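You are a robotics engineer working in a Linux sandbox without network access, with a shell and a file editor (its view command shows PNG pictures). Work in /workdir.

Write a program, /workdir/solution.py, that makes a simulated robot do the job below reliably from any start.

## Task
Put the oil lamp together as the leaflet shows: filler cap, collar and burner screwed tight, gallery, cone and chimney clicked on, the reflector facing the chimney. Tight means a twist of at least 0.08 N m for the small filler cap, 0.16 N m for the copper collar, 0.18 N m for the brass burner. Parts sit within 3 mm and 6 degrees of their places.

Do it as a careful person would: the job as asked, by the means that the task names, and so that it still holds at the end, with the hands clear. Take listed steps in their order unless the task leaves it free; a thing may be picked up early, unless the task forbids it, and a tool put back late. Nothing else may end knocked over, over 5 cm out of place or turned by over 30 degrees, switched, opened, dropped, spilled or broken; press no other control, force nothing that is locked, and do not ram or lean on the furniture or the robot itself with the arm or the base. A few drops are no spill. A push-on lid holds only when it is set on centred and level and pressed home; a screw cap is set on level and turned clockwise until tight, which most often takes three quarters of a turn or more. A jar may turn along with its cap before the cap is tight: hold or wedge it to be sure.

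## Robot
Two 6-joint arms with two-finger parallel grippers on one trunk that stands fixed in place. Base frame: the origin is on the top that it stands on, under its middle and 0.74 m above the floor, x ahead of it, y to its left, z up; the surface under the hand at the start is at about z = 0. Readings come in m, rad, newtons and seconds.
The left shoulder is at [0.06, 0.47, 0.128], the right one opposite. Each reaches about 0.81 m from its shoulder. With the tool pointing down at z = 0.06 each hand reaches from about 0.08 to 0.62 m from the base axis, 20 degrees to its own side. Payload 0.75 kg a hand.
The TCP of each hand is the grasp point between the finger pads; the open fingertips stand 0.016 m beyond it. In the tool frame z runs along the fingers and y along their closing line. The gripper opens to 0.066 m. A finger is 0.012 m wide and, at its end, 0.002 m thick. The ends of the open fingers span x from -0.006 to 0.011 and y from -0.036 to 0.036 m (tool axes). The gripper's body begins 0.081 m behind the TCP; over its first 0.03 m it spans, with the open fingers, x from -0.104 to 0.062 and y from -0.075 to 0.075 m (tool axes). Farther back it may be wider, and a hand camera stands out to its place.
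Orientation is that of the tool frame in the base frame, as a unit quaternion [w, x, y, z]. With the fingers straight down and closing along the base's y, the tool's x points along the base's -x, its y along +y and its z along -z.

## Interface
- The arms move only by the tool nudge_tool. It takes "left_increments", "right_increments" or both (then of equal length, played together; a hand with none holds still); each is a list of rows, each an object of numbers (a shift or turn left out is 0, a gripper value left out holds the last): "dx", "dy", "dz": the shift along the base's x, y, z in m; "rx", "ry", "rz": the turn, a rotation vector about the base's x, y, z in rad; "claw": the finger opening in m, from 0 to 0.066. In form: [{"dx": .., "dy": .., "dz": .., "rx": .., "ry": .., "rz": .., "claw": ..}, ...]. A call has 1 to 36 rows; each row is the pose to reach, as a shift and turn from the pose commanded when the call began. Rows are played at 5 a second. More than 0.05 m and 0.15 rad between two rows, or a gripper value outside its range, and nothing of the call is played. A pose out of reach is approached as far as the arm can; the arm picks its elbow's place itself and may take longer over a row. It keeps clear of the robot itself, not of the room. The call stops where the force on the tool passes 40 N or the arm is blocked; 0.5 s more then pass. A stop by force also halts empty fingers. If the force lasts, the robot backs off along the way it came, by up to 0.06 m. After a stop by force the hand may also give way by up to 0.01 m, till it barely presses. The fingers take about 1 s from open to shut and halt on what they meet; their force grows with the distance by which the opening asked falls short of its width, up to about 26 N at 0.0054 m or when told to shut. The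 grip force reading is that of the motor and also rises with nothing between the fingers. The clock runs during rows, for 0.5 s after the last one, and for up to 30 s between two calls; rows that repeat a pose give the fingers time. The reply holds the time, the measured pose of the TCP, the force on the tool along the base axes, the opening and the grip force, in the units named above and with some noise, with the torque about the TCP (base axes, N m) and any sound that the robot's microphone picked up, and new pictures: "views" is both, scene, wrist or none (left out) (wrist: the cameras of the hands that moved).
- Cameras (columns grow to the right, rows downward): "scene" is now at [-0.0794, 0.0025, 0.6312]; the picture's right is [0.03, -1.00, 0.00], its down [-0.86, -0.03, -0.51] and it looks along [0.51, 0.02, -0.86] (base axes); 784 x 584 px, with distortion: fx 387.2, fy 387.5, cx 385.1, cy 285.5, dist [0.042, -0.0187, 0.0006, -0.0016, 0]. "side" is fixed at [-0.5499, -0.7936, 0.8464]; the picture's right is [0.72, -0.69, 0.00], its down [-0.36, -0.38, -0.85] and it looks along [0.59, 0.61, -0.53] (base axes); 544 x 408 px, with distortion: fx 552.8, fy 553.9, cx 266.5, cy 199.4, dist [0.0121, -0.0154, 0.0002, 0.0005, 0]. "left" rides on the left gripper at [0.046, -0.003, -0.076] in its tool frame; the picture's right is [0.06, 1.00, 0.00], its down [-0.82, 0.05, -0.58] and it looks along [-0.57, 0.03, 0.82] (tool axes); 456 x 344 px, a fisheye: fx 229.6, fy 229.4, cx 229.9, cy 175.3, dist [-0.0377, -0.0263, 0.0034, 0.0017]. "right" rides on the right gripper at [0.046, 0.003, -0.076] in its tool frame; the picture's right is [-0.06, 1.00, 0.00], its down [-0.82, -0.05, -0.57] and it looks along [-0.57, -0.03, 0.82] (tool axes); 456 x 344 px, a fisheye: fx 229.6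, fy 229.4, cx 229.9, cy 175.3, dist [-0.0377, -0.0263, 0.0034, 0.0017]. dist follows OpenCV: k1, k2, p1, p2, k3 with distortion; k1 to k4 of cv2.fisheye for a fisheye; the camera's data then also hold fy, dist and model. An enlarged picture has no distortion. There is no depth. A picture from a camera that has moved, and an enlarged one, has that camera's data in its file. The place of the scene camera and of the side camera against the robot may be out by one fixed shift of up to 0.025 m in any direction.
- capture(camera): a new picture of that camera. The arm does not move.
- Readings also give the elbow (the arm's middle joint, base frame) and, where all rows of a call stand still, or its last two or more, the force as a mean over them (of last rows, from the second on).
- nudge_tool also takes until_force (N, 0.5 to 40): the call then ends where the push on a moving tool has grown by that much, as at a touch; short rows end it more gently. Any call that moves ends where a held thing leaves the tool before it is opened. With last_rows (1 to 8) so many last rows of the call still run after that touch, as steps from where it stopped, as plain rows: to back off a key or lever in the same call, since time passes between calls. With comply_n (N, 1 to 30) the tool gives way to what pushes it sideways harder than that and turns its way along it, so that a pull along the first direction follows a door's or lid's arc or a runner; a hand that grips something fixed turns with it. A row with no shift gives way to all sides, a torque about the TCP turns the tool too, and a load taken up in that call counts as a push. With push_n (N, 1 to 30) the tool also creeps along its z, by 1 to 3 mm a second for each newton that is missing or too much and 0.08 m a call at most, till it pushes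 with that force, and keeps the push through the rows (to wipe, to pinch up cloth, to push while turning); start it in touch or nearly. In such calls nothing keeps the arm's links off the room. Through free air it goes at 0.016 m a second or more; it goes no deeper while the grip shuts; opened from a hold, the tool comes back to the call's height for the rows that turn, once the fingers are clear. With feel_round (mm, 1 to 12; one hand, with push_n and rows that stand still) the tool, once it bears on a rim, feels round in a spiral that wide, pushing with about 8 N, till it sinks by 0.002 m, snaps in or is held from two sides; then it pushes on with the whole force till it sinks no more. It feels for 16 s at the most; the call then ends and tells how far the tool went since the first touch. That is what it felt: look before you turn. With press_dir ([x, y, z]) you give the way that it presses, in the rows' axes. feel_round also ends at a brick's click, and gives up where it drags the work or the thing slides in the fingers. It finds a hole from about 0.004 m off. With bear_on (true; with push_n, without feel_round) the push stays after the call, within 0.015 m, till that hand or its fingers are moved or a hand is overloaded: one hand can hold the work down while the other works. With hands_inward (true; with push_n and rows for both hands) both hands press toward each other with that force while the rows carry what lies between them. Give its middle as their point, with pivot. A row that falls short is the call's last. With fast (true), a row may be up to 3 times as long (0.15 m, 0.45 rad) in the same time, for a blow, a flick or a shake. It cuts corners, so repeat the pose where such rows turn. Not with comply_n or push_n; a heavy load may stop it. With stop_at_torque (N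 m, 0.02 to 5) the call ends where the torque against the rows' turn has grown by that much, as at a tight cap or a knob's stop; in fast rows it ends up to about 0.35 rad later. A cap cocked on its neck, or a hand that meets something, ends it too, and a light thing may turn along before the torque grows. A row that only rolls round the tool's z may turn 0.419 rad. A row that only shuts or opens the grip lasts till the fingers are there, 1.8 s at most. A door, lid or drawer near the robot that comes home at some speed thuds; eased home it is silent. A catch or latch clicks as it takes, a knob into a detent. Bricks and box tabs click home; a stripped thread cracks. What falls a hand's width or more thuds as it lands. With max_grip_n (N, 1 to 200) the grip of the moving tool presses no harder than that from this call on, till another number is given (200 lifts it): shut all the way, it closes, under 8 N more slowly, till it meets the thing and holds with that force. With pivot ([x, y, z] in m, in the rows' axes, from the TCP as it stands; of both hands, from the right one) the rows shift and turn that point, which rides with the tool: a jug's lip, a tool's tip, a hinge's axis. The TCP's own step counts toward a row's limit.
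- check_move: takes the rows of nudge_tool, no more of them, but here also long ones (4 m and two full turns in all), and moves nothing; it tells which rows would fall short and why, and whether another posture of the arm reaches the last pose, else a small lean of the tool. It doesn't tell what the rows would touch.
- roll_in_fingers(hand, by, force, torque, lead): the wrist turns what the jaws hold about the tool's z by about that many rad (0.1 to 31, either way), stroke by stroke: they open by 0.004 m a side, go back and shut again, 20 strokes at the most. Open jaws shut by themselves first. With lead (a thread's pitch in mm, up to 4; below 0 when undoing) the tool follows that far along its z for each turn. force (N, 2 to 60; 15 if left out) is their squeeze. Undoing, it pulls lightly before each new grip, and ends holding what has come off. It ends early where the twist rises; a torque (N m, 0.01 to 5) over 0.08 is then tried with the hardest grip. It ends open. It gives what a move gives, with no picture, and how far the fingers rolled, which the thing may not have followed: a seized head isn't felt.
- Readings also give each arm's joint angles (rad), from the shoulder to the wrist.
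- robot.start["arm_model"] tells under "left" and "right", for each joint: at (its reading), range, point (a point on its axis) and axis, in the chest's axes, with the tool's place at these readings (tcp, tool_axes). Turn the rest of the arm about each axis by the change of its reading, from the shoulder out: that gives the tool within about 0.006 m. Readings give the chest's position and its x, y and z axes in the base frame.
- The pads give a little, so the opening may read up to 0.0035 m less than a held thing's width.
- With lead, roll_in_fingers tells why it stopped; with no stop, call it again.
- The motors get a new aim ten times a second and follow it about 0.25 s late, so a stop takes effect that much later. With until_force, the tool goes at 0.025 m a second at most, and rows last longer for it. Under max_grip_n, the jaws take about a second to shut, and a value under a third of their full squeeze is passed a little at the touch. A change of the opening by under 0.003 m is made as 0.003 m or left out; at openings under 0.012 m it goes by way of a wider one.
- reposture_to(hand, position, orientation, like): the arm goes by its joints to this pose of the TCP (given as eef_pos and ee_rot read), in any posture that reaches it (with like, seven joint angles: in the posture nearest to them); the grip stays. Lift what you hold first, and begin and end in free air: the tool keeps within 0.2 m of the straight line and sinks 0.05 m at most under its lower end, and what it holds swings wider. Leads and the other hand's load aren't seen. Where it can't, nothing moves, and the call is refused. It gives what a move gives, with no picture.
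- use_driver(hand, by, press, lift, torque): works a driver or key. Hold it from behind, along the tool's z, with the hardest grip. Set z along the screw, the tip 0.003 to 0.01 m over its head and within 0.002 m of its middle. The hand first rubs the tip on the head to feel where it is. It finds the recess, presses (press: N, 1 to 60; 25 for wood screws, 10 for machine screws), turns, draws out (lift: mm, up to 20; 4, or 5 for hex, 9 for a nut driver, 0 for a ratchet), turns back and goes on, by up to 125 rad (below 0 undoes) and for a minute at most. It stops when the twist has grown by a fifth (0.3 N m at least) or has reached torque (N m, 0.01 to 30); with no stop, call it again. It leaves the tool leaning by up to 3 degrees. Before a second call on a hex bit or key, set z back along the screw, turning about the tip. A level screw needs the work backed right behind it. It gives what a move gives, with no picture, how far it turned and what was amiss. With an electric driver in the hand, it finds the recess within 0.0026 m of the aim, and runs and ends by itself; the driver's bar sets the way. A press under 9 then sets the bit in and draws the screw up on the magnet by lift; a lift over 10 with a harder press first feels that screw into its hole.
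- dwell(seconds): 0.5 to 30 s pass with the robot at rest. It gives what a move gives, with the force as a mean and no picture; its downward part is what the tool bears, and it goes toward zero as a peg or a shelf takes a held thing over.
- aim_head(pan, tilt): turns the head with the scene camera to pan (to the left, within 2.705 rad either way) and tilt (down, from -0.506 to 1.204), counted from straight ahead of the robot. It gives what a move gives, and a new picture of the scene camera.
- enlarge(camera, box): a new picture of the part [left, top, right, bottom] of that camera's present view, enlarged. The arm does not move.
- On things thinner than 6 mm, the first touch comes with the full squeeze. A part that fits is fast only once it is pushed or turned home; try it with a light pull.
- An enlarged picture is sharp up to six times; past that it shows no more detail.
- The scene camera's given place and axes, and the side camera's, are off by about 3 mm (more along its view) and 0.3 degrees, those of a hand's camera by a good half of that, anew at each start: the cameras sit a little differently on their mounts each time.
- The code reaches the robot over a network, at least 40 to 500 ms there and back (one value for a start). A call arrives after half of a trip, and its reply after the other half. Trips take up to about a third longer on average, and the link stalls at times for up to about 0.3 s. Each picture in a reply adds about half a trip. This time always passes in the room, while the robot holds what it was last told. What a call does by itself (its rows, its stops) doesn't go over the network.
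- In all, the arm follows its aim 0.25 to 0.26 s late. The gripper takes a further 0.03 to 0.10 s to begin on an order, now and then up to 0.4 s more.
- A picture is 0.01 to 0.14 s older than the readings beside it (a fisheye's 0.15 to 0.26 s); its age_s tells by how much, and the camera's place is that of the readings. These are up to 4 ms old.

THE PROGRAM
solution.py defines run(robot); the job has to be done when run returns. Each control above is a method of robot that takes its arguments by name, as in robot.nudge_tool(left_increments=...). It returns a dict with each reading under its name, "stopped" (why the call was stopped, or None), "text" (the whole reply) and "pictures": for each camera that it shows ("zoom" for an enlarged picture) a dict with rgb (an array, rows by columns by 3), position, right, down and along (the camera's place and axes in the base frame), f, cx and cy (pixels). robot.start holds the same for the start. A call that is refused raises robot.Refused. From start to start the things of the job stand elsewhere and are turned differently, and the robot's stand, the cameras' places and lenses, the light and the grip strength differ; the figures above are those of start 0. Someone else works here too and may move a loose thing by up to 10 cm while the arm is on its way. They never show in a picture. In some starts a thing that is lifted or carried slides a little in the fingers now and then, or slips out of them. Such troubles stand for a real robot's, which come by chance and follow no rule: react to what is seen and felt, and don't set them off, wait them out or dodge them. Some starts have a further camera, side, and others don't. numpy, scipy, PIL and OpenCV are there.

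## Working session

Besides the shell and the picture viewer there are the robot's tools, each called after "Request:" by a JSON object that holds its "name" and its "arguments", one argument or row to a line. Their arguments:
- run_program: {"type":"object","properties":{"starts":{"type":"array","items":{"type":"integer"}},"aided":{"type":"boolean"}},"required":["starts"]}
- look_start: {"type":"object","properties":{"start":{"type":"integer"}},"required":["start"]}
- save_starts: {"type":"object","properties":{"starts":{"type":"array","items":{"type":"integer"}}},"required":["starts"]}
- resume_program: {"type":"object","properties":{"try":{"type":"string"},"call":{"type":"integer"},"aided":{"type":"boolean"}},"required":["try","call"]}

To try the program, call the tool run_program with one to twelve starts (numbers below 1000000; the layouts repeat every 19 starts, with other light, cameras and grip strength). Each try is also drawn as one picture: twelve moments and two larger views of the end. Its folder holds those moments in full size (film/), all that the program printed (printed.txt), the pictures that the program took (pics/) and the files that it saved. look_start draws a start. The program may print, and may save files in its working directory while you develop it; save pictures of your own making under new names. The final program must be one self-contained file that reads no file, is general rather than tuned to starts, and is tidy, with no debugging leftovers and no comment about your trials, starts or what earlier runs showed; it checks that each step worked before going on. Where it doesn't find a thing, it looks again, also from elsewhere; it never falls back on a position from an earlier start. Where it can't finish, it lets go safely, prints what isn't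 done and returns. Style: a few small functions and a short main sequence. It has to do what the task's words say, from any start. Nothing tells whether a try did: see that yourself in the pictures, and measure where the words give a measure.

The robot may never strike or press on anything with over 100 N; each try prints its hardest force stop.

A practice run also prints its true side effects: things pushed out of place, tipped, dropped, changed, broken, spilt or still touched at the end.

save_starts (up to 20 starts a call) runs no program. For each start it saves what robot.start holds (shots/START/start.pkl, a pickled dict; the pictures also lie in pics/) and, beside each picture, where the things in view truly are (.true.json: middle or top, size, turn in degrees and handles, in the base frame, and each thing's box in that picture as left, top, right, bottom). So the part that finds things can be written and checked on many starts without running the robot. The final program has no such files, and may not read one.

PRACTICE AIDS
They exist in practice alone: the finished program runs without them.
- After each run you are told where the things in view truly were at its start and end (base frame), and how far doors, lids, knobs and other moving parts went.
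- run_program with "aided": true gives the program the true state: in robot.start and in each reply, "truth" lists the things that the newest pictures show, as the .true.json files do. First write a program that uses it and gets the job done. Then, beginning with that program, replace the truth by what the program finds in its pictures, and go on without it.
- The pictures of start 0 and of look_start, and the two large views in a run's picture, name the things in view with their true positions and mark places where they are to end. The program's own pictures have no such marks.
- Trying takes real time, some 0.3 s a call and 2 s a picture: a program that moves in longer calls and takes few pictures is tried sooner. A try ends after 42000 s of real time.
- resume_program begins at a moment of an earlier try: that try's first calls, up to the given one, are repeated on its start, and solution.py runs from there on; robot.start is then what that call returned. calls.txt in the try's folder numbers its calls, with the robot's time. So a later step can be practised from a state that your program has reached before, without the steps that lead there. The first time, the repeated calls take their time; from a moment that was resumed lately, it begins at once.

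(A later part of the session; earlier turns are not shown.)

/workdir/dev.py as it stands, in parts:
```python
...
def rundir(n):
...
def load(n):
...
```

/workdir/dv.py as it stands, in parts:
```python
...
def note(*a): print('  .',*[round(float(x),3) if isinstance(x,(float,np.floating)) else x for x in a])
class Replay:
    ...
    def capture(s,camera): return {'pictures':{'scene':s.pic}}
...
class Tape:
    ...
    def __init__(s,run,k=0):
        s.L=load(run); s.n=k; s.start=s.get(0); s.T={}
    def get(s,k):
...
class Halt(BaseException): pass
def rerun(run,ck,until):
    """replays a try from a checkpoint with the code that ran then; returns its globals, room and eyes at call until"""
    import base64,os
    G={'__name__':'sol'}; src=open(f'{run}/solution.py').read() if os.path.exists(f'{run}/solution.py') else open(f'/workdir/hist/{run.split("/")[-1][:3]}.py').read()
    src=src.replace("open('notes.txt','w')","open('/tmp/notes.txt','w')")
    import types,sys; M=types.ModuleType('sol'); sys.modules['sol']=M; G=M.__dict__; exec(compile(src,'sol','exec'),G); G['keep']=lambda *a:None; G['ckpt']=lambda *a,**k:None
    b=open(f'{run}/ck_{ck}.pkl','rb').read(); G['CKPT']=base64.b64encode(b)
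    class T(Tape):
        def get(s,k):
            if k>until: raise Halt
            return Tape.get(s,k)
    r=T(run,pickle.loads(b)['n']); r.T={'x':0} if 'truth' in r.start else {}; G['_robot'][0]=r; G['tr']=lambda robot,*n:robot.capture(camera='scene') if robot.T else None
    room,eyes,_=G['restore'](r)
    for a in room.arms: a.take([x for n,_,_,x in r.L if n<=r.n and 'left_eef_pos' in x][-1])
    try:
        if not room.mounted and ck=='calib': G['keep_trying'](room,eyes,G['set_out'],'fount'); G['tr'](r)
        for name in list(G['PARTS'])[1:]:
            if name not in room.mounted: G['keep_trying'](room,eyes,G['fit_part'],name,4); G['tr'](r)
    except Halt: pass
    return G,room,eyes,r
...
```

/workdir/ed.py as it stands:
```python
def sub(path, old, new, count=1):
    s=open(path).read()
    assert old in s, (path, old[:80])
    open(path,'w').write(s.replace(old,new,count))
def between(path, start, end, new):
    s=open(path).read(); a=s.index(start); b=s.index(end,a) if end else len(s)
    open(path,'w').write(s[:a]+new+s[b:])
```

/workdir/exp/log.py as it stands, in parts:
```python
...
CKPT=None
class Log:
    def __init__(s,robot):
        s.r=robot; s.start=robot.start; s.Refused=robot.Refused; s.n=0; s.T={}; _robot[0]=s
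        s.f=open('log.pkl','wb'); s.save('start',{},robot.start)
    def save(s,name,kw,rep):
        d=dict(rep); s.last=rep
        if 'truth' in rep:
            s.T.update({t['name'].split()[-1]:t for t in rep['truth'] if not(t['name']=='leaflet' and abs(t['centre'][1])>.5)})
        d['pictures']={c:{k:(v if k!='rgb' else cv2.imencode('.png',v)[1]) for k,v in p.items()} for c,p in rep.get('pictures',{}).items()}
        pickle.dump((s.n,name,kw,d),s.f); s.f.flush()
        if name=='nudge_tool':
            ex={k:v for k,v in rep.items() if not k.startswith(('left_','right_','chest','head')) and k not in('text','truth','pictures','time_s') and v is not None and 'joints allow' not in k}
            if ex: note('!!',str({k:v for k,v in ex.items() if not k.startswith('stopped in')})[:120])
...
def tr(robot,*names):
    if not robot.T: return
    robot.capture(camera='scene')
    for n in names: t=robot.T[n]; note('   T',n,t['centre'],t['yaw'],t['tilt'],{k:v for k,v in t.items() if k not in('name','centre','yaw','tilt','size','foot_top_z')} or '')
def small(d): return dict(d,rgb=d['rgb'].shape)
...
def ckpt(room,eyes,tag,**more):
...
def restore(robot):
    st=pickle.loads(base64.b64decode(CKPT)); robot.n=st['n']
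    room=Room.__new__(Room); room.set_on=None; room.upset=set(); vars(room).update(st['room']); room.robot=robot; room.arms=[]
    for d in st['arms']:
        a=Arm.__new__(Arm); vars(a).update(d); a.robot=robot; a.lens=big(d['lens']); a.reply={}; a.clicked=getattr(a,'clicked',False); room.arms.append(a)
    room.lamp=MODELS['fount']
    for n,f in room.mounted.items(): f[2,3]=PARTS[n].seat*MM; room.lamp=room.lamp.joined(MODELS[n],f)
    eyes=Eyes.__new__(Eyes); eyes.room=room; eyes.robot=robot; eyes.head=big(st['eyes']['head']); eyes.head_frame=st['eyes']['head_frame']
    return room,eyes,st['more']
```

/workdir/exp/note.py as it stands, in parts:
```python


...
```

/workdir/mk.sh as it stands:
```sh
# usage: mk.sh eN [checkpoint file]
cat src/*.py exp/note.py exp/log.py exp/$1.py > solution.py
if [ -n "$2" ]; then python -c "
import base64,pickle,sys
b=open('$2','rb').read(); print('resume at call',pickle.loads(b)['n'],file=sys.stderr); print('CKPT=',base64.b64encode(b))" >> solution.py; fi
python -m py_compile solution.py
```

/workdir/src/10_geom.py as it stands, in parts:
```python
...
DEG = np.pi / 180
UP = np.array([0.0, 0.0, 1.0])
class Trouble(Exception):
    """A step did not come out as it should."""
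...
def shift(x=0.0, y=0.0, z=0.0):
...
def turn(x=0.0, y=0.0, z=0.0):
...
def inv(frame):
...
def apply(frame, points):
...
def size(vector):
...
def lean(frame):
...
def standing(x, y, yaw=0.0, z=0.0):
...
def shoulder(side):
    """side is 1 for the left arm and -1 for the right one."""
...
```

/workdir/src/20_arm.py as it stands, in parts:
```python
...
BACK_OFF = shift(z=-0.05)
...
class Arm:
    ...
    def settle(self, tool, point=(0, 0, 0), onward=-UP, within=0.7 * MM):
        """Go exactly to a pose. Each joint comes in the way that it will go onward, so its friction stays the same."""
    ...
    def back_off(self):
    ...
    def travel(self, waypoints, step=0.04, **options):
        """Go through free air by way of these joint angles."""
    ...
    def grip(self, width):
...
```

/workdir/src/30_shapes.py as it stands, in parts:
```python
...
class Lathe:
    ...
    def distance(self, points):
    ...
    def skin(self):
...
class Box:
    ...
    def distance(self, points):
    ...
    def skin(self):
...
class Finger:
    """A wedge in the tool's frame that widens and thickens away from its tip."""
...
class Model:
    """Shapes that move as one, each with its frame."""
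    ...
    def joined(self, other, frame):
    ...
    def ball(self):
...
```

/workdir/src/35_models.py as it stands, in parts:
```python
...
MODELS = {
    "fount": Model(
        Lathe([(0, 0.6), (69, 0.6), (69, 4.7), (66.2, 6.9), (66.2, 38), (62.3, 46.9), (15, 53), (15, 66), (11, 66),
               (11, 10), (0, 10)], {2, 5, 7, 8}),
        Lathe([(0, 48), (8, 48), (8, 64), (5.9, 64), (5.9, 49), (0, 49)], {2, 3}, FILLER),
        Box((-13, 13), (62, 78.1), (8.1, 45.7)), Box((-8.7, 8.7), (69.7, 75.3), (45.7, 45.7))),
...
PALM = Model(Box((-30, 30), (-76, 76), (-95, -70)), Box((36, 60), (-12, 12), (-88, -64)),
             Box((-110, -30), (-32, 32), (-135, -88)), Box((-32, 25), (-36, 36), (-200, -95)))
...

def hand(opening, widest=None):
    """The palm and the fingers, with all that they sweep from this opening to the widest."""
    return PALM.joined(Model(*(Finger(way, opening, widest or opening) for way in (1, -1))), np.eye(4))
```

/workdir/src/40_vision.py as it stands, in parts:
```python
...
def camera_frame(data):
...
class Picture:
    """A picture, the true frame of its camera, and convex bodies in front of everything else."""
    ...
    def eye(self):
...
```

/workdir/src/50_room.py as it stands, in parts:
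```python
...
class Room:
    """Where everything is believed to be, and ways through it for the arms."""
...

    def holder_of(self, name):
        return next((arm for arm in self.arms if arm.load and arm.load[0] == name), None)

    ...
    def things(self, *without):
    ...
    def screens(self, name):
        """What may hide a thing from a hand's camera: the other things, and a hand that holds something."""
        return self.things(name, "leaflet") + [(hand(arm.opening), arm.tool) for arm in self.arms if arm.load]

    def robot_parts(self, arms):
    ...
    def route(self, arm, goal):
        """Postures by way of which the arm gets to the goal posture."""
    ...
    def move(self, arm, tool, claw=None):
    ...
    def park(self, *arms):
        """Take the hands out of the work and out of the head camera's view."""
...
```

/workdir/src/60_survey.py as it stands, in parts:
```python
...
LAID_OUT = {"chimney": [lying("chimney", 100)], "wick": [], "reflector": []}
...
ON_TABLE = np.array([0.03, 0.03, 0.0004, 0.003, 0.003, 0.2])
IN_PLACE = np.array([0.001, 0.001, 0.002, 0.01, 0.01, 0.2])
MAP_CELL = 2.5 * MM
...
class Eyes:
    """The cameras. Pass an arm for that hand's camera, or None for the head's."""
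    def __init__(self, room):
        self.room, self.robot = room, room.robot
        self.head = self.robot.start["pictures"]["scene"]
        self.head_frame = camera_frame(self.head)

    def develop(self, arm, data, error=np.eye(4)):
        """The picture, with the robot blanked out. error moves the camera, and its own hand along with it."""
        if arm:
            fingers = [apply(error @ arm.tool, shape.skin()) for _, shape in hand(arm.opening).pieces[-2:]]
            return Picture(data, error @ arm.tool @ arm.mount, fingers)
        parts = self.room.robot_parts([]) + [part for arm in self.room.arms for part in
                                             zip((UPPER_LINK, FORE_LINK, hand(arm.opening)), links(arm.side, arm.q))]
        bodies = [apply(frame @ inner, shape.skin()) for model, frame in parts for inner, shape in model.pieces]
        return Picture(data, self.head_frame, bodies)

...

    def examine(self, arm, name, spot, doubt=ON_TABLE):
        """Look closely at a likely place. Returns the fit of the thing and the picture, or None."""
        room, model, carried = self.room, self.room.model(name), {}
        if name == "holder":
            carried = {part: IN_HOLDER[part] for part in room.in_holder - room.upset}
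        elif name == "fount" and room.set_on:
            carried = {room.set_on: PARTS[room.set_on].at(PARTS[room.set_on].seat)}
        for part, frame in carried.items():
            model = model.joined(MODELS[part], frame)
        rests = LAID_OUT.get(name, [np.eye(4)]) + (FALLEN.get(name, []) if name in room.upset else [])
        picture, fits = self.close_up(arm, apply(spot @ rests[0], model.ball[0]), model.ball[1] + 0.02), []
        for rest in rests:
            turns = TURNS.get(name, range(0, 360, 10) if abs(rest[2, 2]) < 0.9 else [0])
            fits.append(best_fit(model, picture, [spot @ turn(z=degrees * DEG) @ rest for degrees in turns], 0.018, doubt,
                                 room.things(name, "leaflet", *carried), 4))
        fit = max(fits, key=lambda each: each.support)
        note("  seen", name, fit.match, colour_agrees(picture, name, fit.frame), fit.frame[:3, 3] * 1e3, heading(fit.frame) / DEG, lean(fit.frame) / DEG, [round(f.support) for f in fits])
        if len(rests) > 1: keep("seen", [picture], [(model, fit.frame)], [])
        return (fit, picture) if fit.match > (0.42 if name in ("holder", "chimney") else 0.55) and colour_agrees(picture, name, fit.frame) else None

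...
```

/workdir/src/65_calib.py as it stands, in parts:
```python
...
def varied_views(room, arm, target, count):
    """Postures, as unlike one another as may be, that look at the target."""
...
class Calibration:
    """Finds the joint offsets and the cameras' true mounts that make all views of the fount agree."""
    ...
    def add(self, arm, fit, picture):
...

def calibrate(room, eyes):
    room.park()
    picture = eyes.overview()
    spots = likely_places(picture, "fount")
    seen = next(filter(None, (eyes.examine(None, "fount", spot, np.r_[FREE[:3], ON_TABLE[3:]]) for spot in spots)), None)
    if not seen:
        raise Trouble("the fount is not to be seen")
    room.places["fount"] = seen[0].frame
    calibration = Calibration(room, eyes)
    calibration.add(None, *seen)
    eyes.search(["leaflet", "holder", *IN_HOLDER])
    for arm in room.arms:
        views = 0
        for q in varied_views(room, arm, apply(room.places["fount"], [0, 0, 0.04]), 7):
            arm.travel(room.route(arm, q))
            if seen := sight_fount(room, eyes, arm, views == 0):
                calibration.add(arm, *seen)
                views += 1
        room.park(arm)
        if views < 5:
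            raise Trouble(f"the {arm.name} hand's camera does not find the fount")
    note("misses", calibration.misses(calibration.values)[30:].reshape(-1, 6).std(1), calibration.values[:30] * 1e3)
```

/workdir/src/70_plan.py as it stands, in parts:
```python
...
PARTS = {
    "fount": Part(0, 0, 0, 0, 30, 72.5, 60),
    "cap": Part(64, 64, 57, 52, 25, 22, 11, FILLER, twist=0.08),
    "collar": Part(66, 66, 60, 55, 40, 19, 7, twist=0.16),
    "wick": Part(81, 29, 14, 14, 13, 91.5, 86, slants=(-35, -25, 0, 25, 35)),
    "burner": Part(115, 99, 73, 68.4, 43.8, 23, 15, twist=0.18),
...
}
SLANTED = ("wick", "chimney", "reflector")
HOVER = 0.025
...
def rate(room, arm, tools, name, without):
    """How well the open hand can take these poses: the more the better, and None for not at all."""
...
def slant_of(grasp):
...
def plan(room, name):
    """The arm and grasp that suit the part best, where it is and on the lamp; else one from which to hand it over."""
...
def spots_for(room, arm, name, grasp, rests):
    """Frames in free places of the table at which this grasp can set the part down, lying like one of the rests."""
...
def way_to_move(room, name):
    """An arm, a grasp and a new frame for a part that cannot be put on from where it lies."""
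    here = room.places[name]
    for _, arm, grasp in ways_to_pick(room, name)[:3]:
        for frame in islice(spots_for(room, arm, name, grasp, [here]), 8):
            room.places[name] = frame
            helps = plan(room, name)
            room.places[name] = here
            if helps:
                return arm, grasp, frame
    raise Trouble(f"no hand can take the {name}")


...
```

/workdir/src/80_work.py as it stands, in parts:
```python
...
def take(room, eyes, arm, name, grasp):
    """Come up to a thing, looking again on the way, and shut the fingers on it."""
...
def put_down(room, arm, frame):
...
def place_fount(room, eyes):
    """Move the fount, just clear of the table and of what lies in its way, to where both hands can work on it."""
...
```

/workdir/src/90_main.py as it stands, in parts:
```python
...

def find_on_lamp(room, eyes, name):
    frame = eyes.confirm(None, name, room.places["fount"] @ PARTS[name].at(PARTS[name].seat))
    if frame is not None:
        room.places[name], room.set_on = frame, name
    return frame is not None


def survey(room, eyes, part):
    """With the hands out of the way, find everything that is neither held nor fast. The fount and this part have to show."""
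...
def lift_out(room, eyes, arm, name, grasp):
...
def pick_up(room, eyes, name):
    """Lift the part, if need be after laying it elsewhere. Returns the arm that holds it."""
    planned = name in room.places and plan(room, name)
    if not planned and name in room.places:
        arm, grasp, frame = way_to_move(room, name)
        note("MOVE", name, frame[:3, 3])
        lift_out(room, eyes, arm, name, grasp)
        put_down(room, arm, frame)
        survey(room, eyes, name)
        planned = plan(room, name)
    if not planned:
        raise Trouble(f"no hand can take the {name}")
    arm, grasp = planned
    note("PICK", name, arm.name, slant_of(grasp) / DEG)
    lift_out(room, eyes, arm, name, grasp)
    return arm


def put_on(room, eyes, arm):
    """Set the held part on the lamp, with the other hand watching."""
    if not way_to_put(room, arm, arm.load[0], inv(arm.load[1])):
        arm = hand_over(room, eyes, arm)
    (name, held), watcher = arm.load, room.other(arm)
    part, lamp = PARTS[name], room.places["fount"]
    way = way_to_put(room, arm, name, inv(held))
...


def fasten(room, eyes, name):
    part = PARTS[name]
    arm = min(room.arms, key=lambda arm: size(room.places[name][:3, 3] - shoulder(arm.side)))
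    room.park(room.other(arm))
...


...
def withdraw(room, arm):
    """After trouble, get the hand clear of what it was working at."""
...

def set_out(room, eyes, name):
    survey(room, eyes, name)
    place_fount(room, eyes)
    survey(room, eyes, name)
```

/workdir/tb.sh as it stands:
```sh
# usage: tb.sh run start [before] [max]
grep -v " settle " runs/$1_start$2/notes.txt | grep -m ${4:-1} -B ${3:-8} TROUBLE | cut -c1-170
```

View /workdir/runs/043_start0/film.png

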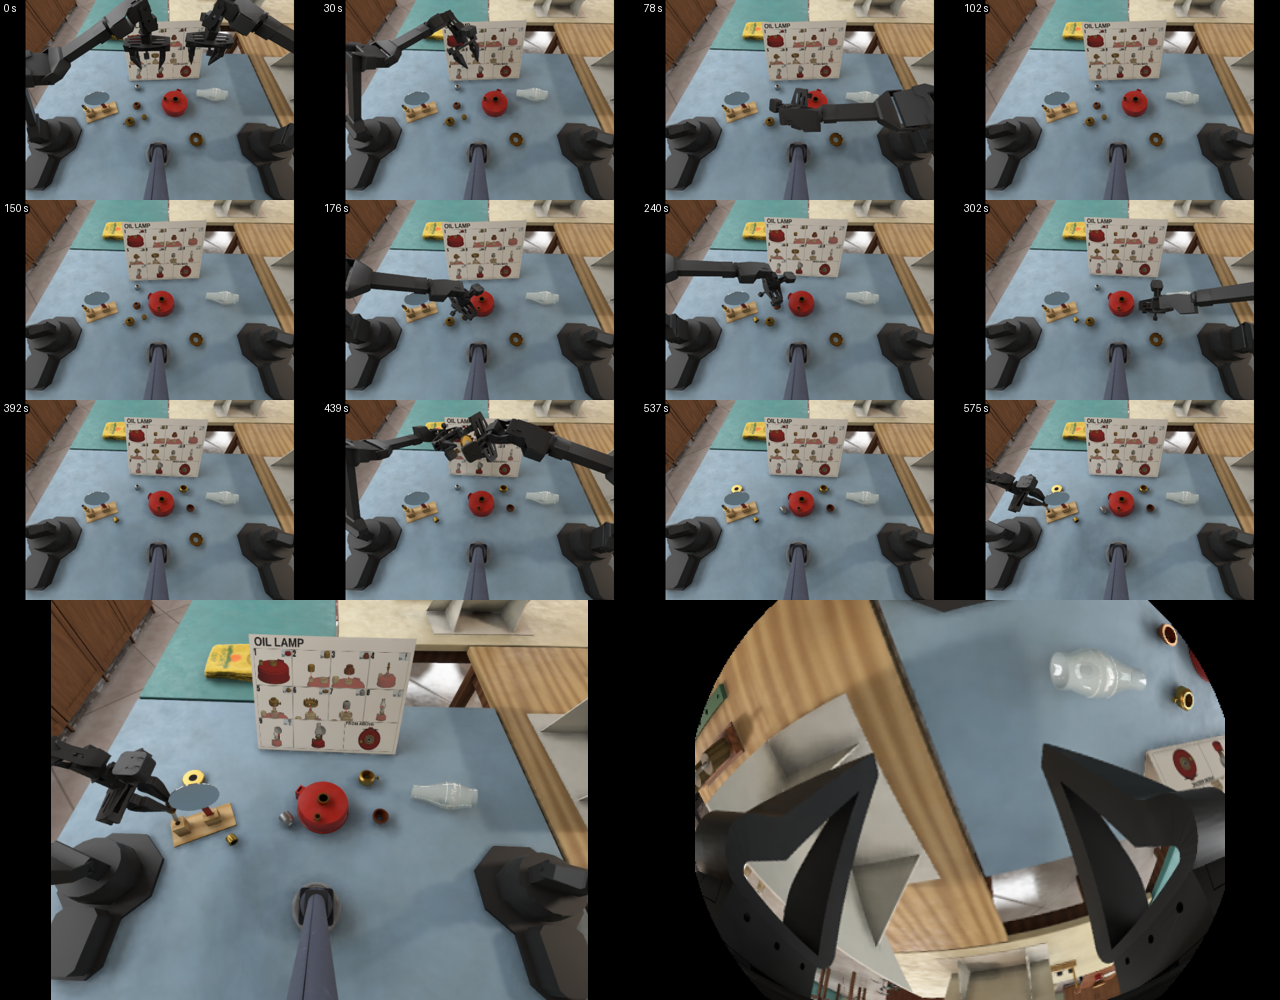

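```bash
cd /workdir && tail -2 runs/043_start0/calls.txt | cut -c1-100; cat > exp/e22.py <<'E'
def topple(room,eyes,name,rest,near):
    """dev: lets a part go low over the table, tipped toward a fallen pose"""
    arm=pick_up(room,eyes,name); held=arm.load[1]; best=[]
    for x,y,yaw,spin,tip in room.random.uniform([.1,-.3,-3.2,-3.2,.9],[.42,.4,3.2,3.2,1.5],(4000,5)):
        f=standing(x,y,yaw)@turn(y=tip)@turn(z=spin if name=='wick' else near); f[2,3]+=.004-apply(f,MODELS[name].skin)[:,2].min()
        t=f@inv(held); flat=standing(x,y,yaw)@turn(y=np.pi/2)@turn(z=near)
        if min(m.distance(apply(inv(p),apply(flat,MODELS[name].skin))).min() for m,p in room.things()+room.robot_parts([]))>.03:
            r=rate(room,arm,[t,t@BACK_OFF,shift(z=.05)@t],name,())
            if r is not None and apply(t,hand(.04).skin)[:,2].min()>.004: best.append((r+3*tip,f))
    f=max(best,key=lambda b:b[0])[1]; note('TOPPLE',name,f[:3,3],lean(f)/DEG)
    room.move(arm,shift(z=.05)@f@inv(held)); arm.settle(f@inv(held),within=.002); arm.grip(.04); arm.load=None; arm.back_off()
    room.upset.add(name); survey(room,eyes,name); ckpt(room,eyes,'t_'+name)
def run(robot):
    robot=Log(robot)
    room,eyes,more=restore(robot)
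    survey(room,eyes,'fount')
    for name,near in (('wick',0),('reflector',-np.pi/2)):
        try: topple(room,eyes,name,None,near)
        except Trouble as t: print(name,t); note('TROUBLE',t); room.park(); ckpt(room,eyes,'t_'+name)
E
sh mk.sh e22 runs/043_start0/ck_f_cone.pkl
```

```text
270 573.7 s reposture_to
271 575.3 s nudge_toolresume at call 260
```

Request:
{"name": "resume_program", "arguments": {
  "try": "043_start0",
  "call": 260
}}

```text
start 0: the program crashed; ended at 653 s after 46 calls; force stops 0; side effects: lamp reflector is still touched; picture: runs/044_start0/film.png
truly, at the start (base frame, m): lamp fount middle [0.255, -0.079, 0.033], turned -109.0 degrees; lamp wick middle [0.178, 0.341, 0.056], turned -66.0 degrees; tin reflector middle [0.202, 0.271, 0.097], turned -66.0 degrees; small filler cap middle [0.172, 0.076, 0.01], turned -16.0 degrees; copper collar middle [0.238, 0.122, 0.013], turned -175.0 degrees; brass burner middle [0.142, 0.148, 0.017], turned 111.0 degrees; pronged gallery middle [0.073, -0.173, 0.007], turned -81.0 degrees; flame cone middle [0.352, 0.13, 0.016], turned 43.0 degrees; glass chimney middle [0.31, -0.274, 0.031], turned 11.0 degrees; leaflet middle [0.519, -0.015, 0.133], turned -85.0 degrees; wick holder middle [0.197, 0.299, 0.023], turned -66.0 degrees
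truly, at the end (base frame, m): lamp fount middle [0.251, -0.005, 0.033], turned -30.0 degrees; lamp wick middle [0.272, 0.412, 0.009], turned -39.0 degrees; tin reflector middle [0.202, 0.269, 0.158], turned -65.0 degrees; small filler cap middle [0.373, 0.172, 0.01], turned 107.0 degrees; copper collar middle [0.227, -0.158, 0.013], turned 18.0 degrees; brass burner middle [0.198, 0.151, 0.017], turned 147.0 degrees; pronged gallery middle [0.333, 0.359, 0.007], turned 159.0 degrees; flame cone middle [0.327, 0.116, 0.016], turned 58.0 degrees; glass chimney middle [0.291, -0.323, 0.031], turned 9.0 degrees; wick holder middle [0.197, 0.298, 0.023], turned -65.0 degrees; leaflet middle [0.43, -0.781, 0.133], turned 0.0 degrees; leaflet middle [0.547, -0.019, 0.133], turned -91.0 degrees
Traceback (most recent call last):
  File "solution.py", line 1852, in run
    try: topple(room,eyes,name,None,near)
         ~~~~~~^^^^^^^^^^^^^^^^^^^^^^^^^^
  File "solution.py", line 1844, in topple
    f=max(best,key=lambda b:b[0])[1]; note('TOPPLE',name,f[:3,3],lean(f)/DEG)
      ~~~^^^^^^^^^^^^^^^^^^^^^^^^
ValueError: max() iterable argument is empty
```

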